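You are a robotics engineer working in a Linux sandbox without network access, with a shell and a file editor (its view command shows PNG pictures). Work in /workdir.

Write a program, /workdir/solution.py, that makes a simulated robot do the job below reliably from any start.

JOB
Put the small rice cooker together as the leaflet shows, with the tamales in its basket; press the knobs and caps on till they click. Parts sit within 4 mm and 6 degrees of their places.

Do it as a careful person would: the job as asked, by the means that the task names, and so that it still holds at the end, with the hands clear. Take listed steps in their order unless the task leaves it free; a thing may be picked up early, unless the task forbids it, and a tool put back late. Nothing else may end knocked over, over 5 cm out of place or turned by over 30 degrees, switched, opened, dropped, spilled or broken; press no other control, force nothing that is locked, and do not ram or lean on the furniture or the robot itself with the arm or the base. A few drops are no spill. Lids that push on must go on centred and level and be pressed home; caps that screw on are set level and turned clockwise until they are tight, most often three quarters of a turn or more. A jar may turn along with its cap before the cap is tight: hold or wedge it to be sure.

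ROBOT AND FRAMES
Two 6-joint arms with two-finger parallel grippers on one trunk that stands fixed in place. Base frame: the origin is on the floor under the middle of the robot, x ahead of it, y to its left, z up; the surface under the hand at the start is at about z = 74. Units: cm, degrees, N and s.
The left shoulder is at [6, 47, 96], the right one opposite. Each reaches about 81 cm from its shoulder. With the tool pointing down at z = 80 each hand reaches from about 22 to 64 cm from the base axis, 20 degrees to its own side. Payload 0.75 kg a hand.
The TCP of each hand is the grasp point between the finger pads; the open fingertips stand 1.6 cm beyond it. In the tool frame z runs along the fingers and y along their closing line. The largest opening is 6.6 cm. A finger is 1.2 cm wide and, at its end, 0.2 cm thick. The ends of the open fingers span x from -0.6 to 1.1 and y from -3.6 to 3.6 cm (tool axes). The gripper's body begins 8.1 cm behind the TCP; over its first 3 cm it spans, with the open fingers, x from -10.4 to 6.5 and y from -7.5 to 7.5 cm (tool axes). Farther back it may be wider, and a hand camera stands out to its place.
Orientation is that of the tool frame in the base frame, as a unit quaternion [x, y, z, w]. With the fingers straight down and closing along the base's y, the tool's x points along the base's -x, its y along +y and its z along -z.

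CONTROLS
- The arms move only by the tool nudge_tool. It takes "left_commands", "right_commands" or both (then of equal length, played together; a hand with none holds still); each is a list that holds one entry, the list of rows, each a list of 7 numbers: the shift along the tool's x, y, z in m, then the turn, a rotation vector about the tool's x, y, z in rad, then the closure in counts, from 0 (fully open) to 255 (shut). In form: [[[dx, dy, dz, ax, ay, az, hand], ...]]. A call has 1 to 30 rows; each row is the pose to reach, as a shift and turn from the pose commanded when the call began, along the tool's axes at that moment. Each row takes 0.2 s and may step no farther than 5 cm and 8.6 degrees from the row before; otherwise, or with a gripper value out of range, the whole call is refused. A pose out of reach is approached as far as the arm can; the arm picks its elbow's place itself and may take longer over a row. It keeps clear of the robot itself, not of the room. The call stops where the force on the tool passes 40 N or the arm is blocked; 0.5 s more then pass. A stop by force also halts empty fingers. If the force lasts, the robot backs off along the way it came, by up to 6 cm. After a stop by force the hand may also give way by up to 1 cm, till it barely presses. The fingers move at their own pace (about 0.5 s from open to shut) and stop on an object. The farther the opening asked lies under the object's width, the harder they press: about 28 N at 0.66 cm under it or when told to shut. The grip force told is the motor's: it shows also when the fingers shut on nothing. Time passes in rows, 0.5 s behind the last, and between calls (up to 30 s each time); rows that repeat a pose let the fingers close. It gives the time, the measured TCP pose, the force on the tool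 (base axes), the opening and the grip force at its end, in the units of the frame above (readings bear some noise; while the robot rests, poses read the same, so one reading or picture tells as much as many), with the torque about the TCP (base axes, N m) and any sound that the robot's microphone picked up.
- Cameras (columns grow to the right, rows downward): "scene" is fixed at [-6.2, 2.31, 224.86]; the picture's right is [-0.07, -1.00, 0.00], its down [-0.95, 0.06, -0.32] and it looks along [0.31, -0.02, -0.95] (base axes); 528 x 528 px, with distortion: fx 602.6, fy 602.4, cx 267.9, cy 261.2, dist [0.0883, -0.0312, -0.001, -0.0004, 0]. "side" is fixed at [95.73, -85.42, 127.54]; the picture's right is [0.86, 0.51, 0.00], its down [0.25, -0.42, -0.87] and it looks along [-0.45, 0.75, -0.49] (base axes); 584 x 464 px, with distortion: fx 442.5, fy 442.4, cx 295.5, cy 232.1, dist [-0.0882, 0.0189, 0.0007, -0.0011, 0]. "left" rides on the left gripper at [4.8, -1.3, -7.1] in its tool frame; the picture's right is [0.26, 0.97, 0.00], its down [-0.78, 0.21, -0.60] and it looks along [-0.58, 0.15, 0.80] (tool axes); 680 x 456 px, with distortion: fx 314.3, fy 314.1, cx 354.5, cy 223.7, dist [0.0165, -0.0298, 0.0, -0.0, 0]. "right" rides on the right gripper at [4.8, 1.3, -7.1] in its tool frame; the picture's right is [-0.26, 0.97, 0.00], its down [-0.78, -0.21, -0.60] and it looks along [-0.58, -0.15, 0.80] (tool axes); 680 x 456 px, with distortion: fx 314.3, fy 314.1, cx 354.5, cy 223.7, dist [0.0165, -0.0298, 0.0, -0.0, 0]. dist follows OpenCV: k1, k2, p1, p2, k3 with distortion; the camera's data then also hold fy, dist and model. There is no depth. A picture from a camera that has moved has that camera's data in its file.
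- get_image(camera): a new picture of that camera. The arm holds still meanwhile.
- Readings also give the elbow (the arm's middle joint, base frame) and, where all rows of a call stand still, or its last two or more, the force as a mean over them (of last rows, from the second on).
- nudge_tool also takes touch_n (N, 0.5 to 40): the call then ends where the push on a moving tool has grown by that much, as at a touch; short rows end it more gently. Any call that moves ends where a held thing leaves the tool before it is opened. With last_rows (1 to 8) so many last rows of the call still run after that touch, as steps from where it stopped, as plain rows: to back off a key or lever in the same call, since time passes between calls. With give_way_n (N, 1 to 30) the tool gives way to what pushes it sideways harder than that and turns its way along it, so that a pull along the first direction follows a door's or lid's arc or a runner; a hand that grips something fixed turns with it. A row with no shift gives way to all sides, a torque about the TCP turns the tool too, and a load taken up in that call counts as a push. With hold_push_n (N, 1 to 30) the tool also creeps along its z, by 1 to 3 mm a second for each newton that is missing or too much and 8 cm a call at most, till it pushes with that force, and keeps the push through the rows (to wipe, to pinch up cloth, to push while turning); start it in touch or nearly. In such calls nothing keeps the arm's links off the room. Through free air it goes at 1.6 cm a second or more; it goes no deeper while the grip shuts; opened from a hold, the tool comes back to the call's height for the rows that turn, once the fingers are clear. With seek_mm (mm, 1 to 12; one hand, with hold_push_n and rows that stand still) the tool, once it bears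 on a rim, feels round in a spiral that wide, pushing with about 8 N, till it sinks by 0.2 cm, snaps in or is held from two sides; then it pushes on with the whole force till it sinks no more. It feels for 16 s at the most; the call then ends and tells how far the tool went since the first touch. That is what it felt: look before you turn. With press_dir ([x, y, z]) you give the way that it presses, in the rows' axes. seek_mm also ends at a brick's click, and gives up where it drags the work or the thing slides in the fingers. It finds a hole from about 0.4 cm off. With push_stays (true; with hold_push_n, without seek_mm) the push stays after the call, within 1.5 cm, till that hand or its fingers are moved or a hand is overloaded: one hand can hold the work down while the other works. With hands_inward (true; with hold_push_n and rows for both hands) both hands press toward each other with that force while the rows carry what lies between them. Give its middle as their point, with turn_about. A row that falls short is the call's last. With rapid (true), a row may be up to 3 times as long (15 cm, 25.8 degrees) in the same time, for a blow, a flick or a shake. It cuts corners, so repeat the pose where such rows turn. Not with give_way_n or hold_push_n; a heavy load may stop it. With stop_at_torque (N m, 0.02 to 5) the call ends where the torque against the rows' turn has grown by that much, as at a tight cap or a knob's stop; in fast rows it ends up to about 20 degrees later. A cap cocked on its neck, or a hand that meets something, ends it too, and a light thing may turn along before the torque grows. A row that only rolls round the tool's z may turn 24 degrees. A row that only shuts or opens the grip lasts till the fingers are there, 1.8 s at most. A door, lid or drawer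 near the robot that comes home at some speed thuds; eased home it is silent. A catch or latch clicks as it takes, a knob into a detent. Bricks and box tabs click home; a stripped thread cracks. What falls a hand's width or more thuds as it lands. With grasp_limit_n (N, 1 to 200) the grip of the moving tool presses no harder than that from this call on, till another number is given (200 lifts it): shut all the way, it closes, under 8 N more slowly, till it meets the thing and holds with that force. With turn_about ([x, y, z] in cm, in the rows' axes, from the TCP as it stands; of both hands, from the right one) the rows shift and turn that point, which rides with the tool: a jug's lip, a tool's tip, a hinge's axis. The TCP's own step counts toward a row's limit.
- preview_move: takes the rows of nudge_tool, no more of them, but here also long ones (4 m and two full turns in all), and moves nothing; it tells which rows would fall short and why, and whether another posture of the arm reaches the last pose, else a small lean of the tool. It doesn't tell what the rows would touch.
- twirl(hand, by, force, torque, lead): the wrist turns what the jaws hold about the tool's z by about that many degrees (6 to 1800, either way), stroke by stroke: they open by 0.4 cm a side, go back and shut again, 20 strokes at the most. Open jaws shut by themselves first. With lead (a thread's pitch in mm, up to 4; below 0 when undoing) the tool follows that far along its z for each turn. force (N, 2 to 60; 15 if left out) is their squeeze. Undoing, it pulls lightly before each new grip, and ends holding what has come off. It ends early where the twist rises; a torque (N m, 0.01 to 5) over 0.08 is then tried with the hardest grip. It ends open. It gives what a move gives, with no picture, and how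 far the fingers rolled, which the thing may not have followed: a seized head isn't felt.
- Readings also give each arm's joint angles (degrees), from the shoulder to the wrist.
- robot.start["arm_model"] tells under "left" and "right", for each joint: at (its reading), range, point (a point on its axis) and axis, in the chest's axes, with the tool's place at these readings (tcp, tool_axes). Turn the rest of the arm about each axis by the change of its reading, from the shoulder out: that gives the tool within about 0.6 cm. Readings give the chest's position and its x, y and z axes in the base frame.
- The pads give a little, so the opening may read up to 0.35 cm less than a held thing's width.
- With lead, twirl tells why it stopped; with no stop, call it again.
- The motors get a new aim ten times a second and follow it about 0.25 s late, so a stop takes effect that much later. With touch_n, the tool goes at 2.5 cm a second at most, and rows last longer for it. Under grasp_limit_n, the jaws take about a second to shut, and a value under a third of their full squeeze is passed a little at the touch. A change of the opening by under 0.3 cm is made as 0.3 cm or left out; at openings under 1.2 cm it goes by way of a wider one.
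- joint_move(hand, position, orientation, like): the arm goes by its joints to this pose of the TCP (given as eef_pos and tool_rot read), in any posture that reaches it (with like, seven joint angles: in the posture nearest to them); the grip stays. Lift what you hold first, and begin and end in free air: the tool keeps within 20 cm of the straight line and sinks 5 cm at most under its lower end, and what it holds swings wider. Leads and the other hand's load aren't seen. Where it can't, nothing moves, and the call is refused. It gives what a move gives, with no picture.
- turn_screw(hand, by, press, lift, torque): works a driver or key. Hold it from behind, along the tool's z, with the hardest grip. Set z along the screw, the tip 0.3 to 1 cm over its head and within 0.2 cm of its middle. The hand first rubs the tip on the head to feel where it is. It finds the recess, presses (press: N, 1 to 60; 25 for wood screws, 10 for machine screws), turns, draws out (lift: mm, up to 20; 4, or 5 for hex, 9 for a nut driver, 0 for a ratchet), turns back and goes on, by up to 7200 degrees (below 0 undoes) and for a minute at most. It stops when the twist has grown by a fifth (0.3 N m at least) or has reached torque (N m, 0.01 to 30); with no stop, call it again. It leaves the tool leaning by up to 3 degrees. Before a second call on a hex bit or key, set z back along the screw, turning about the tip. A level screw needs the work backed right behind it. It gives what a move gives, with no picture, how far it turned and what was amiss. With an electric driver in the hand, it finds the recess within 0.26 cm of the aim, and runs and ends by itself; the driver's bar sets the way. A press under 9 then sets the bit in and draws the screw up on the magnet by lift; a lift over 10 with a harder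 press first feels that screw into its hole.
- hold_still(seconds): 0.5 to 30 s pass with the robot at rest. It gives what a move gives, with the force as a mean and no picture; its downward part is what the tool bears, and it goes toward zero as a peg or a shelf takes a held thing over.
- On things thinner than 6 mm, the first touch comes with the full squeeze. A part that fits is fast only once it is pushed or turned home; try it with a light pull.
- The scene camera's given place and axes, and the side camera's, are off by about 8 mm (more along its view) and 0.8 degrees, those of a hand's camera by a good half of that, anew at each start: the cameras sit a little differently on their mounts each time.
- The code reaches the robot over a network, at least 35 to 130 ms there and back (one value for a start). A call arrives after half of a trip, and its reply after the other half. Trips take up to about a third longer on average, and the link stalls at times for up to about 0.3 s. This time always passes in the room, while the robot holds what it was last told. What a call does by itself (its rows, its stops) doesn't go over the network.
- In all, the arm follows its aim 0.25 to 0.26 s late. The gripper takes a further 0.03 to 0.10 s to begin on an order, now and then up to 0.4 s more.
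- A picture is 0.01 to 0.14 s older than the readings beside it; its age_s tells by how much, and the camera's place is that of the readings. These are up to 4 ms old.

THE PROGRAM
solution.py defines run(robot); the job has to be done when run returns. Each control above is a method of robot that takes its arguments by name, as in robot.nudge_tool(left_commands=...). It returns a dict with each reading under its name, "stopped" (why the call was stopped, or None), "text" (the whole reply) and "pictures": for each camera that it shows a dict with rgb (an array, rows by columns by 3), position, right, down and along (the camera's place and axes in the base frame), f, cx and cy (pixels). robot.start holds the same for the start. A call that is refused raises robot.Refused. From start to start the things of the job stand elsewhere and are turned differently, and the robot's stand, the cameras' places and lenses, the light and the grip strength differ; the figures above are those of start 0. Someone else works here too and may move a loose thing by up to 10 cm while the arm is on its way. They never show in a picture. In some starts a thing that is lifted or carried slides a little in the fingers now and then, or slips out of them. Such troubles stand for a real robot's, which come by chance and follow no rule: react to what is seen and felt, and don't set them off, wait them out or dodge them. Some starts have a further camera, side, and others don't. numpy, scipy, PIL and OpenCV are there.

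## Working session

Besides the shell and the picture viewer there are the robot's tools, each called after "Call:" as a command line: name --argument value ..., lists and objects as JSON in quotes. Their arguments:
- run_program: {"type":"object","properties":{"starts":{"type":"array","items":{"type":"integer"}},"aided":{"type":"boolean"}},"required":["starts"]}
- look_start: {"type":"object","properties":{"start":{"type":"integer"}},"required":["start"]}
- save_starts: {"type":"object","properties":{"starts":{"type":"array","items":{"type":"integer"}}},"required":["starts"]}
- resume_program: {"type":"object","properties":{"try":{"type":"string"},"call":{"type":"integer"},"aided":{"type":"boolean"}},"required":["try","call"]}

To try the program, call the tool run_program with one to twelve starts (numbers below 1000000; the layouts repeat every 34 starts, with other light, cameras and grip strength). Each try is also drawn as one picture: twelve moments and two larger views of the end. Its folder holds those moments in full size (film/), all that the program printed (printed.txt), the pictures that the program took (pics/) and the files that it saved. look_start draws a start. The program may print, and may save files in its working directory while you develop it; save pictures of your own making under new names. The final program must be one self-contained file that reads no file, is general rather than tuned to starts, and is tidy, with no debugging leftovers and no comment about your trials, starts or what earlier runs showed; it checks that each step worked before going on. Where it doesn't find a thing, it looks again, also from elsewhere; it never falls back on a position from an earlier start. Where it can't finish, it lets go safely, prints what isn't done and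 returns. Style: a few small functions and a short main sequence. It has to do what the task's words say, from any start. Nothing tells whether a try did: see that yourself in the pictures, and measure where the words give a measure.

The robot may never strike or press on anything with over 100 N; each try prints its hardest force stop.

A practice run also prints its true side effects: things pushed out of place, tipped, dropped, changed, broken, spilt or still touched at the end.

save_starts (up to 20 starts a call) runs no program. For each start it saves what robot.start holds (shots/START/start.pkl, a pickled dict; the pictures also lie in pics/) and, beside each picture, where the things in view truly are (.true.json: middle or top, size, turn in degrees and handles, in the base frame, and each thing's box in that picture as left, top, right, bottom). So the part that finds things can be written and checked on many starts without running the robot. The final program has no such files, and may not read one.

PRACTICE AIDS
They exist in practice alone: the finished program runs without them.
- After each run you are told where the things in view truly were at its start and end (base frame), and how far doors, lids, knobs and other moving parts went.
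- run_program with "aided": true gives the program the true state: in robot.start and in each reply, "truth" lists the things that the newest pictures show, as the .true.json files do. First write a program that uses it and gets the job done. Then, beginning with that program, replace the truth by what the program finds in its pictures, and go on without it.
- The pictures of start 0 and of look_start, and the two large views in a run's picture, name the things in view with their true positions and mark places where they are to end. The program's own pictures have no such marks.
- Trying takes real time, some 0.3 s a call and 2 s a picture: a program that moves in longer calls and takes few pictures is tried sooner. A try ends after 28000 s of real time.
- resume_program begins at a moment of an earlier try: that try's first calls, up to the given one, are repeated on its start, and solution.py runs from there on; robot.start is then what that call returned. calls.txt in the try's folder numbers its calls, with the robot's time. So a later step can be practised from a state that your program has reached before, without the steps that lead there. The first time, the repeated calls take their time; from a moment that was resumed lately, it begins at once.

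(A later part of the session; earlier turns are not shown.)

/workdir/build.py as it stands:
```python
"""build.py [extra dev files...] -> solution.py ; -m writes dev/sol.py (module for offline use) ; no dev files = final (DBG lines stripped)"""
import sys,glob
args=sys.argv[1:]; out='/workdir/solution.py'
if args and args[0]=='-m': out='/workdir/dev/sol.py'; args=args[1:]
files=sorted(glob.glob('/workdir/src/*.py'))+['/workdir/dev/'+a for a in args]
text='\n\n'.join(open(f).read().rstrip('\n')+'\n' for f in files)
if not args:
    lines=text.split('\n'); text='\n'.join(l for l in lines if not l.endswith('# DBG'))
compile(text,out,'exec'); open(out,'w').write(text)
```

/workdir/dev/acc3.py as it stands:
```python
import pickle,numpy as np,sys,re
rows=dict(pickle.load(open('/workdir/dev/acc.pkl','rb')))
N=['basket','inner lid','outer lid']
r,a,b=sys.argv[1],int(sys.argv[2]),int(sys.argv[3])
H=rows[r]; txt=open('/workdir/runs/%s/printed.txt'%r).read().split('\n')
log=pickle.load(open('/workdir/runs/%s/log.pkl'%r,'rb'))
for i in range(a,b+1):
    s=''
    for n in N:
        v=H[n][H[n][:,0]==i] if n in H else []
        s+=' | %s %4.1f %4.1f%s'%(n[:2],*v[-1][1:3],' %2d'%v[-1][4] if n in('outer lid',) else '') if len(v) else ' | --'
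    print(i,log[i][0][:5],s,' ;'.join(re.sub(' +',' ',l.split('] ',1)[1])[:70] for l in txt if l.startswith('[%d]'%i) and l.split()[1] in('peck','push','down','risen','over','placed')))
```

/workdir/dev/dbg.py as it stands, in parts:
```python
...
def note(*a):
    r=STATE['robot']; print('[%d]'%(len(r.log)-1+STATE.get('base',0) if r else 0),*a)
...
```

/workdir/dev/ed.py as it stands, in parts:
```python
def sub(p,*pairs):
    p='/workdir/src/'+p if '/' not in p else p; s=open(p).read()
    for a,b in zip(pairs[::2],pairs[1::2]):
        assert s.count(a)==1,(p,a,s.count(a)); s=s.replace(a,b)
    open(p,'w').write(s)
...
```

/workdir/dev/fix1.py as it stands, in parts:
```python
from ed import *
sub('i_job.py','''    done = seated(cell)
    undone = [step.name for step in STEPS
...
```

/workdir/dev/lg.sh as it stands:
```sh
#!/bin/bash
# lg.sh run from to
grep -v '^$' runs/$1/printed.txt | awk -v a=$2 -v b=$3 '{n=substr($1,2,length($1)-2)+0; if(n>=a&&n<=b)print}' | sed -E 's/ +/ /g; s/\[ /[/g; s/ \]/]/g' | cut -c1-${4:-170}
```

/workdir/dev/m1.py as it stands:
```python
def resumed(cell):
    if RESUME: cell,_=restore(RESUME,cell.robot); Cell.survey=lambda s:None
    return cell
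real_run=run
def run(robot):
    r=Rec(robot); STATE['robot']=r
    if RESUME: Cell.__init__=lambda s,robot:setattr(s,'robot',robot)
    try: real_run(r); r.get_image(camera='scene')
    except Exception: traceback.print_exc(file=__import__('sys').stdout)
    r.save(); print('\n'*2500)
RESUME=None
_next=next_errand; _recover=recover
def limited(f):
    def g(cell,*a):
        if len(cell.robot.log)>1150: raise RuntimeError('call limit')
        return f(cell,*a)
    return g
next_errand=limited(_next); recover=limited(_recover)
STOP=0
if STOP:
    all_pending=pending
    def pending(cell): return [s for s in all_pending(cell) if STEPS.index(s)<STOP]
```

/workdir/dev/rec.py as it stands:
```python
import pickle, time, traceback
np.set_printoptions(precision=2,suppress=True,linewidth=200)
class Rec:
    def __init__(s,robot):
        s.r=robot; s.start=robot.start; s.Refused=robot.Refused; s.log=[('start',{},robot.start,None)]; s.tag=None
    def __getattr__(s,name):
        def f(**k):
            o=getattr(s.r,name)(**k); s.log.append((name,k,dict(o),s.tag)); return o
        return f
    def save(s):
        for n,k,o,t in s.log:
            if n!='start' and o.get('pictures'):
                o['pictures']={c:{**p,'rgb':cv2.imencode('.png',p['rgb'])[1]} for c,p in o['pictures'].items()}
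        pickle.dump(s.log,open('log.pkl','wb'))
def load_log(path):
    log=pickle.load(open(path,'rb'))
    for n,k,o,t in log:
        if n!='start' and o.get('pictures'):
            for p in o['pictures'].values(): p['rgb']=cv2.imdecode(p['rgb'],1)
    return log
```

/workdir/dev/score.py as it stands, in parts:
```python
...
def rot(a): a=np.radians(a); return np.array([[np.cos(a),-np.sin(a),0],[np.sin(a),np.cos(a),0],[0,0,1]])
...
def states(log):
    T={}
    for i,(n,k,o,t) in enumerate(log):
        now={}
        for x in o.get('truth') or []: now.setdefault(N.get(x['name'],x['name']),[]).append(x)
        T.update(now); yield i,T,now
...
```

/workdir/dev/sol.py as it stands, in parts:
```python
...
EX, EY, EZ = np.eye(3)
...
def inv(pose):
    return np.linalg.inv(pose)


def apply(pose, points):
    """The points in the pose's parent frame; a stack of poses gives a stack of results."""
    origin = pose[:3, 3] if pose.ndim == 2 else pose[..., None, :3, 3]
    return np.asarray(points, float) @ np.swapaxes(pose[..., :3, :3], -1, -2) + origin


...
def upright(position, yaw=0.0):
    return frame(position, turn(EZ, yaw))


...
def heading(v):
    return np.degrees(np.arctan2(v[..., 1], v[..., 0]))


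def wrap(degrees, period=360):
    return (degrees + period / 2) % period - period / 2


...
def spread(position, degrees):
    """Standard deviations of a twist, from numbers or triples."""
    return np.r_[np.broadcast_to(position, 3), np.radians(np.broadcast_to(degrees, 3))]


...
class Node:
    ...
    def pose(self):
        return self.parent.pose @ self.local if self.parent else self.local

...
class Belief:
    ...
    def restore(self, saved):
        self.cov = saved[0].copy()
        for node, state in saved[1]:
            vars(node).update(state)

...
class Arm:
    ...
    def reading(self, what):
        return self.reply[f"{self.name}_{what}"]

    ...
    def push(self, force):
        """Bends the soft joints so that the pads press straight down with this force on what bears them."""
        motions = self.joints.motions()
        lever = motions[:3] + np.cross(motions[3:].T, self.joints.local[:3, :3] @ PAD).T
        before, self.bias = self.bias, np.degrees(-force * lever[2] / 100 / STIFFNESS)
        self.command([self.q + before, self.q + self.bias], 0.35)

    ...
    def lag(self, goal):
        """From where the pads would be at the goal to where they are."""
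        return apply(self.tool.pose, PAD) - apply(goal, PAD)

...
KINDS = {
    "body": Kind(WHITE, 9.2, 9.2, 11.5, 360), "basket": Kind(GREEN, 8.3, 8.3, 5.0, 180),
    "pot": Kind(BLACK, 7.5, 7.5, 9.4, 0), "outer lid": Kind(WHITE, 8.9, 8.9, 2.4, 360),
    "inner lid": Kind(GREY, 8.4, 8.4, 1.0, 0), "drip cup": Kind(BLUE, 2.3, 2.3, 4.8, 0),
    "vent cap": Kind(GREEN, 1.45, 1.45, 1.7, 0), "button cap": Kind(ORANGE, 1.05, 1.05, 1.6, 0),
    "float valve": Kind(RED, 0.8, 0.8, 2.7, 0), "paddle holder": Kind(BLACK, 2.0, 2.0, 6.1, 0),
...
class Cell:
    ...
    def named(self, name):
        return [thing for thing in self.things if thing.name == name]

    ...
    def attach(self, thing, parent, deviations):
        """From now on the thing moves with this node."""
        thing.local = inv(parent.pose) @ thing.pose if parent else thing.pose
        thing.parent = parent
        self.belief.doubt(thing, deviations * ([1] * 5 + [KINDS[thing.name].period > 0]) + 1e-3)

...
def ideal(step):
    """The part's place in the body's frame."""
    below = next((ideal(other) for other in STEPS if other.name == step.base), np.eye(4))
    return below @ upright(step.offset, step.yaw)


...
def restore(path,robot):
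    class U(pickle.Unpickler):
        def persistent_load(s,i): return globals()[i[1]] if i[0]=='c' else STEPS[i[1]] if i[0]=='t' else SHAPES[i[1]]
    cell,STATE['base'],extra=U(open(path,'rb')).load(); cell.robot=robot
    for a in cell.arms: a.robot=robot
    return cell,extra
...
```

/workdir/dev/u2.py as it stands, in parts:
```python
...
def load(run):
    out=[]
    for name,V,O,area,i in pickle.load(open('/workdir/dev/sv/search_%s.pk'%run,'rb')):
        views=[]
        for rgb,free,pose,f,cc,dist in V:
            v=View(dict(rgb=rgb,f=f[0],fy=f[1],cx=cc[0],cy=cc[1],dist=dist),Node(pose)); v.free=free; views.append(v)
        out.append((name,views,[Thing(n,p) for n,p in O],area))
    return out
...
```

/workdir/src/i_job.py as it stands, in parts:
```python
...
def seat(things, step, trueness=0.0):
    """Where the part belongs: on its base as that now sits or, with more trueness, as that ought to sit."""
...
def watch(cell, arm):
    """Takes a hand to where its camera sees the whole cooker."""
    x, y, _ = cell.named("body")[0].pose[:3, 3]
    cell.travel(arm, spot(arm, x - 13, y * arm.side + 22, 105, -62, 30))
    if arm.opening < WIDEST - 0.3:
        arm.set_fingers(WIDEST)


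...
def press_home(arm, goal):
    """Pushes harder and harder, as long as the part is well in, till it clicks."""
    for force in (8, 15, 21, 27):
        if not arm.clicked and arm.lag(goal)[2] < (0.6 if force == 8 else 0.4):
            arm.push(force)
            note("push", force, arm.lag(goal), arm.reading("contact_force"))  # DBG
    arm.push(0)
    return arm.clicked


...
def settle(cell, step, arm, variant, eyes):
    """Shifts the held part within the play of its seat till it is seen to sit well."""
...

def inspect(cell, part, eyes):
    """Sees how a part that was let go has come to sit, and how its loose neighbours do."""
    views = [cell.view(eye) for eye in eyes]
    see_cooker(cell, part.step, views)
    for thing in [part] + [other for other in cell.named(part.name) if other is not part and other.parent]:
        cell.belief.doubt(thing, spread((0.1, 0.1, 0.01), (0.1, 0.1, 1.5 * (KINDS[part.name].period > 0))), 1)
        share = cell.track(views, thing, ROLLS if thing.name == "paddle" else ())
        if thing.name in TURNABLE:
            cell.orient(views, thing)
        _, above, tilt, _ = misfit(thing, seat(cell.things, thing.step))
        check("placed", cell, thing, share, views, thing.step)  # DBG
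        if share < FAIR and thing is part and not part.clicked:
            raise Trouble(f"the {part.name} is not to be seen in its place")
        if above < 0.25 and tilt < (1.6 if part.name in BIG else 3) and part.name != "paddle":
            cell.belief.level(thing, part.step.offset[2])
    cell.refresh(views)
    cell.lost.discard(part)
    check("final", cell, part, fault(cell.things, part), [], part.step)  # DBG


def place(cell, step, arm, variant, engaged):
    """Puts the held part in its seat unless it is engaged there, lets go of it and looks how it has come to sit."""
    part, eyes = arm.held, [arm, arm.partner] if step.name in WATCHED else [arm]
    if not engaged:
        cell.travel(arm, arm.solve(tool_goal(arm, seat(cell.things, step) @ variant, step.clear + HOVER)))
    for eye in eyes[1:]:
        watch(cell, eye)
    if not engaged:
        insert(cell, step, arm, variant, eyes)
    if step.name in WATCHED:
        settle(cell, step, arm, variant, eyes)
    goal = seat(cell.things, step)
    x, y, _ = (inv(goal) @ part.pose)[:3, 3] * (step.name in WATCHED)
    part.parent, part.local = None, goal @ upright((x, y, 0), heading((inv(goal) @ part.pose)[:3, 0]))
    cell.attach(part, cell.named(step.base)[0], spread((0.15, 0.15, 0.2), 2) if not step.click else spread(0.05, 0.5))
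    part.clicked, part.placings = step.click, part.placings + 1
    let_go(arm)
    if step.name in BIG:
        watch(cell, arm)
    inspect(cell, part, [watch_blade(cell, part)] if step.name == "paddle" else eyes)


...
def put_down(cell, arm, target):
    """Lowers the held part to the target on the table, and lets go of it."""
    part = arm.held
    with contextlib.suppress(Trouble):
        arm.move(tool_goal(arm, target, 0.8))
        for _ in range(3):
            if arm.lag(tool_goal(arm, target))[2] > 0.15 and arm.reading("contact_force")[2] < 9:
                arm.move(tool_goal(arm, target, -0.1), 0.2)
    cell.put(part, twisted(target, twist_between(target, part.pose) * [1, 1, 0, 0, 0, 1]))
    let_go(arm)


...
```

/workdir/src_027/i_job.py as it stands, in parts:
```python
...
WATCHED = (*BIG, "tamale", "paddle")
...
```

```bash
cd /workdir; python build.py -m rec.py dbg.py >/dev/null; cd dev; sed -n 1,30p p5.py; cat > acc5.py <<'EOF'
"""belief against truth, in the body's frame, at the checkpoints after a part's placing: acc5.py NAME RUNS"""
import sys,glob,re,pickle,numpy as np
from sol import *
np.set_printoptions(precision=2,suppress=True,linewidth=200)
rows=dict(pickle.load(open('/workdir/dev/acc.pkl','rb'))); E={}
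N=['pot','basket','inner lid','outer lid','float valve','vent cap']
for r in sys.argv[2:]:
  for run in sorted(glob.glob('/workdir/runs/%s_start*'%r)):
    H=rows.get(run.split('/')[-1])
    if not H: continue
    calls=[int(m.group(1)) for l in open(run+'/printed.txt') if (m:=re.match(r'\[(\d+)\] final %s \d'%sys.argv[1],l))]
    if not calls: continue
    i=calls[-1]
    try: cell,_=restore(run+'/ck_%d.pkl'%i,None)
    except Exception as e: continue
    b=cell.named('body')[0]
    for n in N:
        t=cell.named(n)
        if not t or not t[0].parent or n not in H: continue
        v=H[n][H[n][:,0]<=i]
        if not len(v): continue
        L=inv(b.pose@ideal(t[0].step))@t[0].pose; c=apply(L,KINDS[n].height/2*EZ)
        E.setdefault(n,[]).append([c[0]-v[-1][1],c[1]-v[-1][2],wrap(heading(L[:3,0])-v[-1][4],180) if KINDS[n].period else 0,*v[-1][1:3]])
for n,v in E.items():
    v=np.array(v); print(n.ljust(12),len(v),'belief-truth mean',v.mean(0)[:3],'sd',v.std(0)[:3],'max',np.abs(v).max(0)[:3],' truth mean',v.mean(0)[3:],'sd',v.std(0)[3:])
EOF
for p in pot basket "inner lid" "outer lid" "vent cap" "lid knob" paddle; do echo "after $p"; OMP_NUM_THREADS=1 python acc5.py "$p" 032 033 027 026; done
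```

```text
"""why a plan fails, from a checkpoint: p5.py run ck name"""
from off import *
import sol
def load_ck(run,ck):
    log=load_log('/workdir/runs/%s/log.pkl'%run); r=Stub(log); r.log=[0]; sol.STATE['robot']=r
    return restore('/workdir/runs/%s/ck_%s.pkl'%(run,ck),r)[0],log
def why(c,part):
    name=part.name; G,_=grasps(name); print(name,part.pose[:3,3])
    for a in c.arms:
        T=part.pose@G; ok=np.isfinite(strain(a.solve(T))+strain(a.solve(shifted(T,2*EZ))))&(T[:,2,2]<-.2)
        if not ok.any(): print('  ',a.name,'no IK'); continue
        cen,r=a.balls(a.solve(T[ok]),HOLDS[name].width+HOLDS[name].room); r-=.2*(r<.3); fl=min(lowest(name,part.pose),74.4)
        g=np.array([gaps(cen,r,[],fl)]+[gaps(cen,r,[t],0) for t in c.things]); b=g.min(0).argmax()
        print('  ',a.name,ok.sum(),'best',g[:,b].min().round(2),(['room']+[t.name for t in c.things])[g[:,b].argmin()],'az',heading(T[ok][b,:3,2]).round(),'tilt',angle(T[ok][b,:3,2],-EZ).round(),'direct',np.isfinite(grasp_costs(a,name,part.pose,G,2,c.others(part))).sum())
if __name__=='__main__':
    c,log=load_ck(sys.argv[1],sys.argv[2]); step=STEPS[int(sys.argv[2])]
    for t in c.things: print(t.name,t.pose[:3,3].round(1),angle(t.pose[:3,2],EZ).round(),end='; ')
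    print()
    for p in c.named(step.name):
        if p.parent is None: why(c,p)
    G,_=grasps(step.name)
    for a in c.arms: print('place',a.name,min((x+grasp_costs(a,step.name,seat(c.things,step)@v,G,step.clear+HOVER,c.things)).min() for v,x in variants(step)))
after pot
pot          38 belief-truth mean [0.02 0.07 0.  ] sd [0.05 0.04 0.  ] max [0.13 0.14 0.  ]  truth mean [-0.06 -0.  ] sd [0.09 0.09]
after basket
pot          38 belief-truth mean [-0.01  0.05  0.  ] sd [0.06 0.05 0.  ] max [0.14 0.16 0.  ]  truth mean [-0.05  0.03] sd [0.09 0.09]
basket       38 belief-truth mean [-0.01 -0.01  0.24] sd [0.05 0.06 0.71] max [0.12 0.14 2.51]  truth mean [-0.04  0.07] sd [0.1 0.1]
after inner lid
pot          38 belief-truth mean [-0.01  0.07  0.  ] sd [0.08 0.09 0.  ] max [0.21 0.27 0.  ]  truth mean [-0.06  0.  ] sd [0.09 0.11]
basket       38 belief-truth mean [0.02 0.01 0.27] sd [0.05 0.04 1.13] max [0.1  0.1  3.15]  truth mean [-0.05 -0.02] sd [0.1  0.17]
inner lid    38 belief-truth mean [0.02 0.04 0.  ] sd [0.04 0.04 0.  ] max [0.08 0.13 0.  ]  truth mean [-0.04 -0.02] sd [0.1  0.12]
after outer lid
pot          37 belief-truth mean [-0.01  0.06  0.  ] sd [0.08 0.08 0.  ] max [0.21 0.27 0.  ]  truth mean [-0.05  0.01] sd [0.09 0.11]
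basket       37 belief-truth mean [-0.01  0.02  0.26] sd [0.06 0.04 1.22] max [0.21 0.09 3.3 ]  truth mean [-0.03 -0.01] sd [0.1  0.15]
inner lid    37 belief-truth mean [-0.02  0.02  0.  ] sd [0.06 0.05 0.  ] max [0.16 0.11 0.  ]  truth mean [ 0.02 -0.04] sd [0.09 0.11]
outer lid    37 belief-truth mean [-0.    0.02 -0.12] sd [0.05 0.04 0.43] max [0.1  0.11 1.09]  truth mean [ 0.02 -0.04] sd [0.09 0.09]
float valve  8 belief-truth mean [0.01 0.05 0.  ] sd [0.04 0.05 0.  ] max [0.08 0.14 0.  ]  truth mean [ 0.   -0.07] sd [0.11 0.13]
vent cap     4 belief-truth mean [0.   0.05 0.  ] sd [0.04 0.03 0.  ] max [0.06 0.08 0.  ]  truth mean [ 0.02 -0.1 ] sd [0.1  0.11]
after vent cap
pot          37 belief-truth mean [-0.02  0.07  0.  ] sd [0.1  0.09 0.  ] max [0.38 0.27 0.  ]  truth mean [-0.05  0.  ] sd [0.09 0.11]
basket       37 belief-truth mean [-0.01  0.02  0.22] sd [0.09 0.05 1.25] max [0.36 0.13 3.32]  truth mean [-0.02 -0.02] sd [0.11 0.16]
inner lid    37 belief-truth mean [-0.02  0.02  0.  ] sd [0.09 0.06 0.  ] max [0.43 0.13 0.  ]  truth mean [ 0.02 -0.04] sd [0.12 0.1 ]
outer lid    37 belief-truth mean [0.03 0.03 0.18] sd [0.05 0.07 0.48] max [0.16 0.16 1.61]  truth mean [-0.05 -0.04] sd [0.11 0.11]
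float valve  37 belief-truth mean [0.02 0.01 0.  ] sd [0.06 0.07 0.  ] max [0.14 0.15 0.  ]  truth mean [-0.05  0.02] sd [0.12 0.24]
vent cap     37 belief-truth mean [0.01 0.05 0.  ] sd [0.05 0.06 0.  ] max [0.15 0.16 0.  ]  truth mean [-0.05 -0.09] sd [0.11 0.16]
after lid knob
pot          37 belief-truth mean [-0.01  0.08  0.  ] sd [0.11 0.09 0.  ] max [0.38 0.27 0.  ]  truth mean [-0.05 -0.01] sd [0.09 0.11]
basket       37 belief-truth mean [-0.    0.05  0.27] sd [0.1  0.07 1.23] max [0.36 0.27 3.32]  truth mean [-0.03 -0.05] sd [0.11 0.16]
inner lid    37 belief-truth mean [0.   0.06 0.  ] sd [0.1  0.07 0.  ] max [0.29 0.39 0.  ]  truth mean [-0.02 -0.1 ] sd [0.13 0.13]
outer lid    37 belief-truth mean [0.01 0.05 0.11] sd [0.08 0.06 0.5 ] max [0.23 0.22 1.27]  truth mean [-0.06 -0.09] sd [0.14 0.13]
float valve  37 belief-truth mean [0.01 0.05 0.  ] sd [0.08 0.08 0.  ] max [0.18 0.36 0.  ]  truth mean [-0.06 -0.04] sd [0.15 0.23]
vent cap     37 belief-truth mean [0.   0.07 0.  ] sd [0.08 0.06 0.  ] max [0.2 0.2 0. ]  truth mean [-0.07 -0.13] sd [0.13 0.15]
after paddle
pot          35 belief-truth mean [-0.01  0.07  0.  ] sd [0.11 0.09 0.  ] max [0.39 0.27 0.  ]  truth mean [-0.05 -0.  ] sd [0.09 0.12]
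basket       35 belief-truth mean [-0.01  0.04  0.31] sd [0.09 0.06 1.25] max [0.34 0.24 3.26]  truth mean [-0.03 -0.04] sd [0.12 0.16]
inner lid    35 belief-truth mean [-0.    0.03  0.  ] sd [0.08 0.05 0.  ] max [0.21 0.2  0.  ]  truth mean [-0.01 -0.1 ] sd [0.13 0.13]
outer lid    35 belief-truth mean [ 0.   -0.01 -0.42] sd [0.04 0.04 0.47] max [0.1  0.08 1.55]  truth mean [-0.06 -0.09] sd [0.14 0.13]
float valve  35 belief-truth mean [0.   0.04 0.  ] sd [0.04 0.05 0.  ] max [0.1  0.19 0.  ]  truth mean [-0.06 -0.03] sd [0.15 0.23]
vent cap     35 belief-truth mean [-0.   -0.02  0.  ] sd [0.05 0.05 0.  ] max [0.11 0.12 0.  ]  truth mean [-0.07 -0.14] sd [0.14 0.15]
```

```bash
cd /workdir/dev; cat > acc6.py <<'EOF'
"""tamales against the body and against the basket when last seen: acc6.py RUNS"""
import sys,glob,pickle,numpy as np
from score import *
for r in sys.argv[1:]:
  for run in sorted(glob.glob('/workdir/runs/%s_start*'%r)):
    try: log=pickle.load(open(run+'/log.pkl','rb'))
    except Exception: continue
    E={}
    for i,T,now in states(log):
        if 'body' not in T or 'basket' not in now: continue
        b=T['body'][0]; c=np.array(b['centre'])+rot(b['yaw'])@[.15,2.7,0]; k=now['basket'][0]
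        for x in now.get('tamale',[]):
            d=rot(b['yaw']).T@(np.array(x['centre'])-c); l=int(np.clip(round(d[1]/4.24),-1,1)); d-=[0,4.24*l,9.3]
            e=rot(b['yaw']+wrap(k['yaw']-b['yaw'],180)).T@(np.array(x['centre'])-k['centre'])-[0,4.24*l,-.1]
            if np.linalg.norm(d)<1.5 and abs(d[2])<.25: E[l]=(d,e,wrap(x['yaw']-b['yaw'],180),i)
    if E: print(run.split('/')[-1].ljust(14),'%.2f %.2f'%(max(np.linalg.norm(v[0]) for v in E.values()),max(np.linalg.norm(v[1]) for v in E.values())),' | '.join('%4.1f %4.1f (%4.1f %4.1f) y%2d'%(*v[0][:2],*v[1][:2],v[2]) for l,v in sorted(E.items())),max(v[3] for v in E.values()),len(log))
EOF
OMP_NUM_THREADS=1 python acc6.py 032 033 027 026; python acc3.py 033_start265 166 183
```

```text
032_start1008  0.28 0.22 -0.1 -0.2 (-0.1 -0.2) y 1 |  0.2 -0.2 ( 0.1 -0.2) y 0 |  0.2 -0.0 ( 0.0 -0.0) y 0 543 544
032_start1022  0.15 0.20 -0.1 -0.1 (-0.0 -0.2) y 1 |  0.1 -0.1 ( 0.1 -0.2) y 1 |  0.0  0.0 ( 0.1 -0.1) y 0 621 622
032_start1024  0.29 0.16 -0.1  0.1 (-0.0 -0.1) y 1 | -0.2  0.2 (-0.1 -0.0) y 0 | -0.0  0.2 ( 0.2 -0.0) y 1 569 570
032_start1026  0.14 0.34  0.1 -0.1 (-0.0 -0.2) y 0 |  0.1  0.0 (-0.1 -0.1) y 0 | -0.1 -0.0 (-0.2 -0.3) y 1 586 587
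032_start1027  0.23 0.20 -0.2  0.1 ( 0.0 -0.0) y 0 | -0.1  0.0 ( 0.1 -0.1) y 0 | -0.1 -0.1 ( 0.0 -0.2) y-1 549 550
032_start1030  0.32 0.23  0.1 -0.1 (-0.2 -0.1) y 0 |  0.2  0.2 (-0.1  0.2) y 0 |  0.3 -0.2 ( 0.1 -0.1) y 0 550 551
032_start1033  0.20 0.20 -0.2  0.1 (-0.0  0.1) y 0 |  0.0 -0.0 ( 0.2 -0.1) y 0 | -0.0 -0.1 ( 0.1 -0.1) y 1 569 570
032_start1037  0.26 0.33 -0.2  0.1 (-0.2 -0.1) y-1 | -0.1  0.0 (-0.2 -0.2) y-1 | -0.2 -0.0 (-0.2 -0.2) y 0 564 565
032_start230   0.21 0.26 -0.0 -0.1 (-0.0 -0.2) y 1 |  0.2  0.1 ( 0.2 -0.0) y 0 |  0.1 -0.1 ( 0.1 -0.2) y-1 501 502
032_start233   0.13 0.20 -0.1  0.0 ( 0.1  0.0) y 0 |  0.0  0.0 ( 0.2  0.0) y-1 | -0.1 -0.0 ( 0.1 -0.0) y-2 500 501
032_start235   0.15 0.10  0.0  0.1 (-0.0  0.1) y 0 | -0.1  0.1 (-0.1 -0.0) y 0 |  0.0  0.1 (-0.0  0.0) y 0 631 632
032_start240   0.25 0.22 -0.1  0.0 (-0.2  0.1) y 0 |  0.1 -0.2 ( 0.0 -0.2) y-1 | -0.1 -0.2 (-0.1 -0.2) y 0 581 582
033_start240   0.20 0.21 -0.2 -0.0 (-0.1 -0.1) y-1 |  0.1 -0.1 (-0.0 -0.1) y-2 |  0.1 -0.1 (-0.1 -0.2) y-1 507 508
033_start244   0.16 0.24 -0.1  0.1 (-0.0 -0.1) y-1 |  0.0 -0.1 (-0.0 -0.2) y 0 | -0.0 -0.1 (-0.1 -0.2) y 0 579 580
033_start245   0.12 0.12  0.1 -0.0 ( 0.1  0.0) y 0 | -0.0 -0.1 (-0.1 -0.0) y 0 |  0.0 -0.1 (-0.1 -0.0) y-1 631 632
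033_start252   0.18 0.14  0.2  0.0 ( 0.1  0.0) y 0 |  0.2  0.1 ( 0.1  0.1) y 0 |  0.1 -0.0 ( 0.0 -0.0) y 1 530 531
033_start253   0.10 0.10 -0.1 -0.1 (-0.1 -0.1) y 1 | -0.1 -0.0 (-0.1  0.0) y 1 | -0.0 -0.0 (-0.0 -0.0) y-1 521 522
033_start255   0.17 0.32 -0.1  0.0 (-0.2 -0.2) y 0 | -0.1  0.1 (-0.2 -0.0) y 0 | -0.0  0.1 (-0.1 -0.1) y 0 602 603
033_start263   0.21 0.14 -0.1 -0.1 (-0.0  0.1) y 0 | -0.0 -0.2 ( 0.0  0.0) y 1 | -0.1 -0.1 (-0.1 -0.0) y 0 658 659
033_start264   0.29 0.30 -0.2 -0.2 (-0.1 -0.1) y 1 |  0.1 -0.1 ( 0.3 -0.0) y-1 | -0.3 -0.0 ( 0.0  0.1) y 0 605 606
033_start265   0.38 0.17  0.0 -0.2 ( 0.1  0.1) y 2 | -0.1 -0.2 ( 0.0  0.1) y 1 | -0.3 -0.1 (-0.0  0.2) y 1 693 694
033_start270   0.35 0.10 -0.1 -0.2 ( 0.0  0.0) y 1 | -0.1 -0.1 ( 0.0  0.1) y 1 | -0.2 -0.2 (-0.0 -0.0) y 1 571 572
033_start274   0.16 0.13  0.0 -0.0 ( 0.0 -0.0) y 0 | -0.0 -0.0 ( 0.0  0.0) y 0 | -0.2 -0.0 (-0.1 -0.0) y 1 607 608
027_start208   0.34 0.34 -0.2 -0.1 (-0.1  0.3) y 1 | -0.2 -0.2 (-0.0  0.2) y 1 | -0.1 -0.3 ( 0.1  0.1) y 1 619 620
027_start213   0.31 0.32 -0.0 -0.1 (-0.0  0.1) y 1 |  0.0 -0.1 ( 0.1  0.1) y 1 |  0.2 -0.2 ( 0.3 -0.1) y 1 472 473
027_start214   0.21 0.25 -0.1 -0.1 (-0.1  0.2) y 0 |  0.0 -0.2 ( 0.0  0.1) y 1 | -0.1 -0.1 (-0.1  0.2) y 1 608 609
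027_start215   0.26 0.18 -0.2 -0.2 (-0.1 -0.2) y 0 |  0.0 -0.0 ( 0.1 -0.0) y-1 | -0.1 -0.0 (-0.1 -0.0) y 0 629 630
027_start216   0.20 0.14 -0.2  0.0 ( 0.1  0.1) y 0 | -0.1 -0.2 ( 0.1 -0.1) y 0 | -0.2 -0.0 ( 0.1  0.1) y-1 690 691
027_start220   0.22 0.20 -0.0  0.1 ( 0.0  0.1) y 0 | -0.1 -0.2 (-0.1 -0.2) y 0 | -0.1 -0.1 (-0.1 -0.1) y-3 506 507
027_start222   0.15 0.17  0.0  0.0 ( 0.1  0.0) y 0 | -0.0  0.0 ( 0.0  0.0) y 0 |  0.1 -0.1 ( 0.1 -0.1) y 0 463 464
026_start204   0.28 0.14  0.0 -0.1 ( 0.0  0.1) y 1 | -0.0 -0.1 ( 0.0  0.1) y 0 | -0.1 -0.2 (-0.0 -0.0) y 0 523 524
026_start205   0.11 0.26  0.1 -0.1 (-0.0  0.2) y 0 | -0.0 -0.1 (-0.1  0.2) y 1 |  0.1 -0.0 ( 0.0  0.3) y 0 554 555
026_start207   0.36 0.22 -0.1 -0.1 (-0.2  0.1) y 0 | -0.1 -0.2 (-0.2  0.0) y 0 |  0.3 -0.2 ( 0.2 -0.0) y 0 677 678
026_start208   0.28 0.35 -0.1  0.0 (-0.1  0.3) y 0 | -0.3 -0.1 (-0.2  0.2) y 1 | -0.2 -0.2 (-0.0  0.1) y 1 744 745
026_start209   0.19 0.15 -0.1  0.0 ( 0.0  0.1) y 0 | -0.0 -0.1 ( 0.1  0.0) y 1 | -0.2 -0.0 (-0.1  0.1) y 0 483 484
026_start210   0.12 0.28 -0.0  0.1 (-0.1  0.0) y 0 | -0.1 -0.0 (-0.2 -0.1) y 1 |  0.0 -0.0 (-0.1 -0.3) y 1 672 673
026_start211   0.16 0.12 -0.1 -0.1 ( 0.0 -0.1) y-1 | -0.1 -0.1 (-0.0 -0.1) y-1 |  0.2  0.0 ( 0.0 -0.1) y 0 581 582
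026_start212   0.41 0.23 -0.1 -0.3 (-0.0  0.0) y 1 | -0.1 -0.3 ( 0.0  0.0) y 1 | -0.3 -0.2 (-0.2  0.1) y 1 612 613
166 get_i  | ba  0.2 -0.0 | -- | -- 
167 nudge  | ba  0.2 -0.0 | -- | -- 
168 nudge  | ba  0.2 -0.0 | -- | -- 
169 nudge  | ba  0.2 -0.0 | -- | -- 
170 nudge  | ba  0.2 -0.0 | -- | -- 
171 get_i  | ba  0.2 -0.0 | -- | -- 
172 get_i  | ba  0.2 -0.0 | -- | -- over tamale 0.00/0.14 off [0.17 0.22 3.3 ] t13.5 y0.4 | err [-0.16 0.0
173 nudge  | ba  0.2 -0.0 | -- | -- 
174 get_i  | ba  0.2 -0.0 | -- | -- 
175 get_i  | ba  0.2 -0.0 | -- | -- over tamale 0.00/0.15 off [-0.02 -0.07 1.91] t14.2 y0.3 | err [-0.15 -
176 nudge  | ba  0.2 -0.0 | -- | -- 
177 nudge  | ba  0.2 -0.0 | -- | -- down tamale 0.00 off [-0.08 -0.05 0.2 ] t13.6 y0.6 hand [-0.22 -0.01 0
178 get_i  | ba  0.2 -0.0 | -- | -- 
179 get_i  | ba  0.2 -0.0 | -- | -- over tamale 0.00/0.16 off [-0.08 -0.07 0.17] t13.5 y0.2 | err [-0.15 0
180 nudge  | ba  0.2 -0.4 | -- | -- 
181 nudge  | ba  0.2 -0.4 | -- | -- 
182 get_i  | ba  0.2 -0.4 | -- | -- 
183 get_i  | ba  0.2 -0.4 | -- | -- placed tamale 0.71/0.36 off [ 0. 0.05 -0.11] t0.6 y0.7 | err [-0.02 -0
```

```bash
cd /workdir; cp -r src src_035fix; cd dev; cat > fix2.py <<'EOF'
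from ed import *
sub('i_job.py','''    for force in (8, 15, 21, 27):
        if not arm.clicked and arm.lag(goal)[2] < (0.6 if force == 8 else 0.4):
            arm.push(force)
            note("push", force, arm.lag(goal), arm.reading("contact_force"))  # DBG
    arm.push(0)
    return arm.clicked
''','''    with contextlib.suppress(Trouble):
        for force in (8, 15, 21, 27):
            if not arm.clicked and arm.lag(goal)[2] < (0.6 if force == 8 else 0.4):
                arm.push(force)
                note("push", force, arm.lag(goal), arm.reading("contact_force"))  # DBG
        arm.push(0)
    return arm.clicked
''',
'''def inspect(cell, part, eyes):
''','''def lodge(cell, part):
    """Takes a part that the hand has brought to its seat to rest on its base from now on."""
    step, goal = part.step, seat(cell.things, part.step)
    x, y, _ = (inv(goal) @ part.pose)[:3, 3] * (step.name in WATCHED)
    part.parent, part.local = None, goal @ upright((x, y, 0), heading((inv(goal) @ part.pose)[:3, 0]))
    cell.attach(part, cell.named(step.base)[0], spread(0.05, 0.5) if step.click else spread((0.15, 0.15, 0.2), 2))


def true_up(cell, arm):
    """Steers both lids, by the knob that has clicked on them, back to where they belong; pressing drags them aside."""
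    knob, body, inner, outer = arm.held, *(cell.named(name)[0] for name in ("body", "inner lid", "outer lid"))
    cell.attach(knob, arm.tool, spread(0.03, 0.5))
    cell.attach(outer, arm.pinch, spread(0.1, (0.1, 0.1, 1)))
    arm.held, inner.local = outer, inv(inner.parent.pose) @ body.pose @ ideal(inner.step)
    with contextlib.suppress(Trouble):
        watch(cell, arm.partner)
        settle(cell, outer.step, arm, np.eye(4), [arm, arm.partner])
    lodge(cell, outer)
    arm.held = knob


def inspect(cell, part, eyes):
''',
'''    goal = seat(cell.things, step)
    x, y, _ = (inv(goal) @ part.pose)[:3, 3] * (step.name in WATCHED)
    part.parent, part.local = None, goal @ upright((x, y, 0), heading((inv(goal) @ part.pose)[:3, 0]))
    cell.attach(part, cell.named(step.base)[0], spread((0.15, 0.15, 0.2), 2) if not step.click else spread(0.05, 0.5))
    part.clicked, part.placings''','''    if step.name == "lid knob":
        true_up(cell, arm)
    lodge(cell, part)
    part.clicked, part.placings''')
sub('/workdir/dev/m1.py',"RESUME=None","RESUME='/workdir/runs/033_start265/ck_540.pkl'","STOP=0","STOP=13")
EOF
python fix2.py; cd ..; grep -n "def doubt" -A22 src/d_belief.py; python build.py rec.py dbg.py m1.py; ls runs/033_start265/ck_5*
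```

```text
37:    def doubt(self, node, deviations, keep=0.0):
38-        """Makes the node uncertain by six deviations, or by rows of twists; `keep` is the share of the old error that stays."""
39-        if node not in self.slots:
40-            self.slots[node] = slice(len(self.cov), len(self.cov) + 6)
41-            self.cov = np.pad(self.cov, (0, 6))
42-        slot = self.slots[node]
43-        self.cov[slot] *= keep
44-        self.cov[:, slot] *= keep
45-        twists = np.diag(deviations) if np.ndim(deviations) == 1 else np.array(deviations)
46-        self.cov[slot, slot] += twists.T @ twists
47-        return node
48-
49-    def save(self):
50-        return self.cov.copy(), [(node, dict(vars(node))) for node in self.slots]
51-
52-    def restore(self, saved):
53-        self.cov = saved[0].copy()
54-        for node, state in saved[1]:
55-            vars(node).update(state)
56-
57-    def correct(self, step):
58-        for node, slot in self.slots.items():
59-            node.correct(step[slot])
runs/033_start265/ck_516.pkl
runs/033_start265/ck_540.pkl
runs/033_start265/ck_579.pkl
```

Call:
resume_program --try "033_start265" --call 540 --aided true

```text
start 265: the program ran to its end; ended at 846 s after 66 calls; force stops 0; side effects: none; picture: runs/038_start265/film.png
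truly, at the start (base frame, cm): small cooker body middle [52.4, 3.1, 79.7], turned -90.0 degrees; small inner pot middle [60.4, 27.0, 79.1], turned -90.0 degrees; steamer basket middle [59.5, -19.2, 76.9], turned -175.0 degrees; tamale middle [36.6, 25.1, 75.5], turned 136.0 degrees; tamale middle [43.2, 23.5, 75.5], turned -90.0 degrees; tamale middle [34.9, 9.3, 75.1], turned 115.0 degrees; inner lid middle [47.4, -46.1, 76.9], turned 32.0 degrees; outer lid middle [45.0, 40.4, 76.4], turned -90.0 degrees; float valve middle [67.2, 44.6, 75.7], turned 94.0 degrees; drip cup middle [41.6, -23.4, 76.8], turned 6.0 degrees; paddle holder middle [45.5, -14.7, 77.4], turned 95.0 degrees; rice paddle middle [58.3, -51.8, 74.9], turned -19.0 degrees; lid knob middle [63.6, 55.8, 75.1], turned 117.0 degrees; vent cap middle [74.3, -43.2, 74.8], turned -169.0 degrees; timer knob middle [35.2, -15.4, 75.2], turned 146.0 degrees; button cap middle [65.1, 37.4, 75.2], turned 89.0 degrees
truly, at the end (base frame, cm): small cooker body middle [52.4, 3.1, 79.7], turned -90.0 degrees; small inner pot middle [54.9, 3.0, 82.7], turned -177.0 degrees; steamer basket middle [54.9, 2.8, 89.1], turned -88.0 degrees; tamale middle [50.8, 2.7, 89.0], turned 92.0 degrees; tamale middle [59.3, 3.1, 89.0], turned -88.0 degrees; tamale middle [55.0, 2.8, 89.0], turned 91.0 degrees; inner lid middle [55.0, 2.8, 93.5], turned 147.0 degrees; outer lid middle [55.0, 2.9, 93.1], turned -90.0 degrees; float valve middle [55.0, 8.4, 93.6], turned 4.0 degrees; drip cup middle [41.6, -23.4, 76.8], turned 6.0 degrees; paddle holder middle [46.6, -6.5, 80.9], turned 5.0 degrees; rice paddle middle [58.3, -51.8, 74.9], turned -19.0 degrees; lid knob middle [55.0, 2.8, 96.2], turned 30.0 degrees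; vent cap middle [55.1, -2.6, 94.4], turned -158.0 degrees; timer knob middle [42.2, 5.5, 78.9], turned 40.0 degrees; button cap middle [42.2, 0.3, 78.8], turned 130.0 degrees
```

```bash
cd /workdir; dev/lg.sh 038_start265 556 590 200; cd dev; cat > tr.py <<'EOF'
"""per call: the stack against the body: tr.py run a b [base]"""
import sys,pickle,numpy as np
from score import *
log=pickle.load(open('/workdir/runs/%s/log.pkl'%sys.argv[1],'rb')); base=int(sys.argv[4]) if len(sys.argv)>4 else 0
Z={'basket':89.1,'inner lid':93.5,'outer lid':93.1,'lid knob':96.2}
for i,T,now in states(log):
    if not int(sys.argv[2])<=i+base<=int(sys.argv[3]): continue
    b=T['body'][0]; c=np.array(b['centre'])+rot(b['yaw'])@[.15,2.7,0]; s=''
    for n in Z:
        if n in now:
            x=now[n][0]; d=rot(b['yaw']).T@(np.array(x['centre'])-c); s+=' | %s %4.1f %4.1f %4.1f y%d T%d'%(n[:2],*d[:2],x['centre'][2]-Z[n],wrap(x['yaw']-b['yaw'],180),x['tilt'])
    print(i+base,log[i][0][:5],s,log[i][2].get('heard') or '')
EOF
python tr.py 038_start265 558 586 540
```

```text
[556] cooker outer lid 0.63 90
[556] cooker inner lid 0.45 54
[556] held lid knob 0.53/0.46 | err [-0.07 -0.05 -0.07] T1 hand [0.02 -0. -0.07] [0.1 0. -0.1]
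[556] over lid knob 0.00/0.46 off [-0.09 0.1 2.3] t0.1 y0.0 | err [-0. 0.05 -0.] T1 z6.4 hand [0.02 -0. -0.07] [0.1 0. -0.1]
[559] peck [0.02 -0.06 0.83] of 0.9 F 2.9 [-1.4, 2.7, 4.3]
[560] peck [0. -0.02 0.14] of 0.9 F 2.9 [0.6, -1.1, 5.8]
[560] down lid knob 0.00 off [0.03 0. 0.14] t0.3 y0.0 hand [0.02 -0. -0.07] [0.1 0. -0.1]
[561] push 8 [0.01 -0.03 0.1] [-0.2, -0.1, 11.6]
[562] heard snap
[562] push 15 [-0.01 0.04 -0.08] [-0.8, -0.3, 15.6]
[567] cooker body 0.64 257
[567] held outer lid 0.59/0.63 | err [-0.01 -0.08 -0.87] T0 dy-0 hand [0.06 -0. -0.09] [0.1 -0.1 -0.1]
[567] over outer lid 0.00/0.63 off [-0.13 -0.21 -0.01] t0.2 y2.3 | err [-0.03 -0.3 -0.8] T0 dy-0 z0.2 hand [0.06 -0. -0.09] [0.1 -0.1 -0.1]
[571] cooker body 0.64 258
[571] held outer lid 0.57/0.66 | err [-0.08 -0.03 -0.84] T0 dy-1 hand [0.06 -0. -0.09] [0.3 0.2 0.3]
[571] over outer lid 0.00/0.66 off [0.09 -0.06 0.02] t0.2 y0.5 | err [0.09 -0.06 -0.78] T0 dy-1 z0.2 hand [0.06 -0. -0.09] [0.3 0.2 0.3]
[574] cooker outer lid 0.65 74
[574] placed lid knob 0.66/0.57 off [0.06 0. 0.01] t0.0 y0.0 | err [0.06 -0.01 0.01] T0 z4.2
[574] final lid knob 0.00 off [0.07 -0. 0.] t0.0 y0.0 | err [0.06 -0.02 0.] T0 z4.2
[574] checkpoint 574 t=799
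[574] plan paddle holder right 0.0 True tilt 20.0 lean 0.0 0.0 0.0 roll 0.0
[579] pick paddle holder 0.69/0.76 | err [0.09 0.18 0.04] T0
[581] pick paddle holder 0.67/0.75 | err [0.04 0.2 0.04] T0
[582] grip 3.89 30.2 [0.2 0.12 -0.02] [-7.2, -5.7, 3.6]
[584] held paddle holder 0.55/0.77 | err [0.06 0.3 -0.07] T2 hand [-0.03 0. 0.] [-0.3 -0.1 0.1]
[587] cooker body 0.55 99
[587] cooker outer lid 0.69 44
[587] held paddle holder 0.60/0.63 | err [0.09 0.2 -0.1] T2 hand [-0.03 0. 0.01] [-0.4 -0. 0.1]
[587] over paddle holder 0.00/0.63 off [-0.07 0.01 7.08] t0.2 y0.0 | err [0.09 0.2 -0.1] T2 z11.0 hand [-0.03 0. 0.01] [-0.4 -0. 0.1]
[589] cooker body 0.53 96
[589] cooker outer lid 0.7 48
[589] held paddle holder 0.58/0.65 | err [0.05 0.22 -0.04] T2 hand [-0.03 -0. 0.01] [-0.4 0.1 0.1]
[589] over paddle holder 0.00/0.65 off [-0.01 0.04 5.83] t0.4 y0.0 | err [0.05 0.22 -0.04] T2 z9.7 hand [-0.03 -0. 0.01] [-0.4 0.1 0.1]
558 nudge  | ba -0.0 -0.3  0.0 y2 T0 | in -0.0 -0.2  0.0 y55 T0 | ou -0.0 -0.2  0.0 y-2 T0 | li -0.0 -0.3  1.3 y-63 T1 
559 nudge  | ba -0.0 -0.3  0.0 y2 T0 | in -0.0 -0.2  0.0 y55 T0 | ou -0.0 -0.2  0.0 y-2 T0 | li  0.1 -0.3  0.8 y-62 T1 
560 nudge  | ba -0.0 -0.3  0.0 y2 T0 | in -0.0 -0.2  0.0 y55 T0 | ou -0.0 -0.2  0.0 y-2 T0 | li -0.0 -0.3  0.1 y-62 T0 
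561 nudge  | ba -0.0 -0.3  0.0 y2 T0 | in -0.0 -0.2  0.0 y55 T0 | ou -0.0 -0.2  0.0 y-2 T0 | li -0.0 -0.3  0.1 y-62 T0 
562 nudge  | ba -0.0 -0.4  0.0 y2 T0 | in -0.0 -0.3  0.0 y55 T0 | ou -0.1 -0.3  0.0 y-2 T0 | li -0.0 -0.3  0.0 y-62 T0 snap
563 nudge  | ba -0.0 -0.3  0.0 y2 T0 | in -0.0 -0.3  0.0 y55 T0 | ou -0.1 -0.3  0.0 y-2 T0 | li -0.0 -0.3  0.0 y-62 T0 
564 nudge  | ba -0.0 -0.3  0.0 y2 T0 | in -0.0 -0.3  0.0 y55 T0 | ou -0.1 -0.3  0.0 y-2 T0 | li -0.0 -0.3  0.0 y-62 T0 
565 nudge  | ba -0.0 -0.3  0.0 y2 T0 | in -0.0 -0.3  0.0 y55 T0 | ou -0.1 -0.2  0.0 y-2 T0 | li -0.0 -0.3  0.0 y-62 T0 
566 get_i  | ba -0.0 -0.3  0.0 y2 T0 | in -0.0 -0.3  0.0 y55 T0 | ou -0.1 -0.2  0.0 y-2 T0 | li -0.0 -0.3  0.0 y-62 T0 
567 get_i  | ba -0.0 -0.3  0.0 y2 T0 | in -0.0 -0.3  0.0 y55 T0 | ou -0.1 -0.2  0.0 y-2 T0 | li -0.0 -0.3  0.0 y-62 T0 
568 nudge  | ba  0.1 -0.3  0.0 y2 T0 | in  0.2 -0.2  0.0 y57 T0 | ou  0.1 -0.2  0.0 y0 T0 | li  0.2 -0.2  0.0 y-60 T0 
569 nudge  | ba  0.2 -0.2  0.0 y2 T0 | in  0.2 -0.1  0.0 y57 T0 | ou  0.2 -0.1  0.0 y0 T0 | li  0.2 -0.1  0.0 y-60 T0 
570 get_i  | ba  0.2 -0.2  0.0 y2 T0 | in  0.2 -0.1  0.0 y57 T0 | ou  0.2 -0.1  0.0 y0 T0 | li  0.2 -0.1  0.0 y-60 T0 
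571 get_i  | ba  0.2 -0.2  0.0 y2 T0 | in  0.2 -0.1  0.0 y57 T0 | ou  0.2 -0.1  0.0 y0 T0 | li  0.2 -0.1  0.0 y-60 T0 
572 nudge  | ba  0.2 -0.2  0.0 y2 T0 | in  0.2 -0.1  0.0 y57 T0 | ou  0.1 -0.1  0.0 y0 T0 | li  0.2 -0.1  0.0 y-60 T0 
573 nudge  | ba  0.2 -0.2  0.0 y2 T0 | in  0.2 -0.1  0.0 y57 T0 | ou  0.1 -0.1  0.0 y0 T0 | li  0.2 -0.1  0.0 y-60 T0 
574 get_i  | ba  0.2 -0.2  0.0 y2 T0 | in  0.2 -0.1  0.0 y57 T0 | ou  0.1 -0.1  0.0 y0 T0 | li  0.2 -0.1  0.0 y-60 T0 
575 nudge  | ba  0.2 -0.2  0.0 y2 T0 | in  0.2 -0.1  0.0 y57 T0 | ou  0.1 -0.1  0.0 y0 T0 | li  0.2 -0.1  0.0 y-60 T0 
576 nudge  | ba  0.2 -0.2  0.0 y2 T0 | in  0.2 -0.1  0.0 y57 T0 | ou  0.1 -0.1  0.0 y0 T0 | li  0.2 -0.1  0.0 y-60 T0 
577 nudge  | ba  0.2 -0.2  0.0 y2 T0 | in  0.2 -0.1  0.0 y57 T0 | ou  0.1 -0.1  0.0 y0 T0 | li  0.2 -0.1  0.0 y-60 T0 
578 get_i  | ba  0.2 -0.2  0.0 y2 T0 | in  0.2 -0.1  0.0 y57 T0 | ou  0.1 -0.1  0.0 y0 T0 | li  0.2 -0.1  0.0 y-60 T0 
579 get_i  | ba  0.2 -0.2  0.0 y2 T0 | in  0.2 -0.1  0.0 y57 T0 | ou  0.1 -0.1  0.0 y0 T0 | li  0.2 -0.1  0.0 y-60 T0 
580 nudge  | ba  0.2 -0.2  0.0 y2 T0 | in  0.2 -0.1  0.0 y57 T0 | ou  0.1 -0.1  0.0 y0 T0 | li  0.2 -0.1  0.0 y-60 T0 
581 get_i  | ba  0.2 -0.2  0.0 y2 T0 | in  0.2 -0.1  0.0 y57 T0 | ou  0.1 -0.1  0.0 y0 T0 | li  0.2 -0.1  0.0 y-60 T0 
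582 nudge  | ba  0.2 -0.2  0.0 y2 T0 | in  0.2 -0.1  0.0 y57 T0 | ou  0.1 -0.1  0.0 y0 T0 | li  0.2 -0.1  0.0 y-60 T0 
583 nudge  | ba  0.2 -0.2  0.0 y2 T0 | in  0.2 -0.1  0.0 y57 T0 | ou  0.1 -0.1  0.0 y0 T0 | li  0.2 -0.1  0.0 y-60 T0 
584 get_i  | ba  0.2 -0.2  0.0 y2 T0 | in  0.2 -0.1  0.0 y57 T0 | ou  0.1 -0.1  0.0 y0 T0 | li  0.2 -0.1  0.0 y-60 T0 
585 nudge  | ba  0.2 -0.2  0.0 y2 T0 | in  0.2 -0.1  0.0 y57 T0 | ou  0.1 -0.1  0.0 y0 T0 | li  0.2 -0.1  0.0 y-60 T0 
586 nudge  | ba  0.2 -0.2  0.0 y2 T0 | in  0.2 -0.1  0.0 y57 T0 | ou  0.1 -0.1  0.0 y0 T0 | li  0.2 -0.1  0.0 y-60 T0 
```

```bash
cd /workdir; sed -i "s#^RESUME=.*#RESUME=None#; s/^STOP=.*/STOP=0/" dev/m1.py; python build.py rec.py dbg.py m1.py
```

```text
(no output)
```

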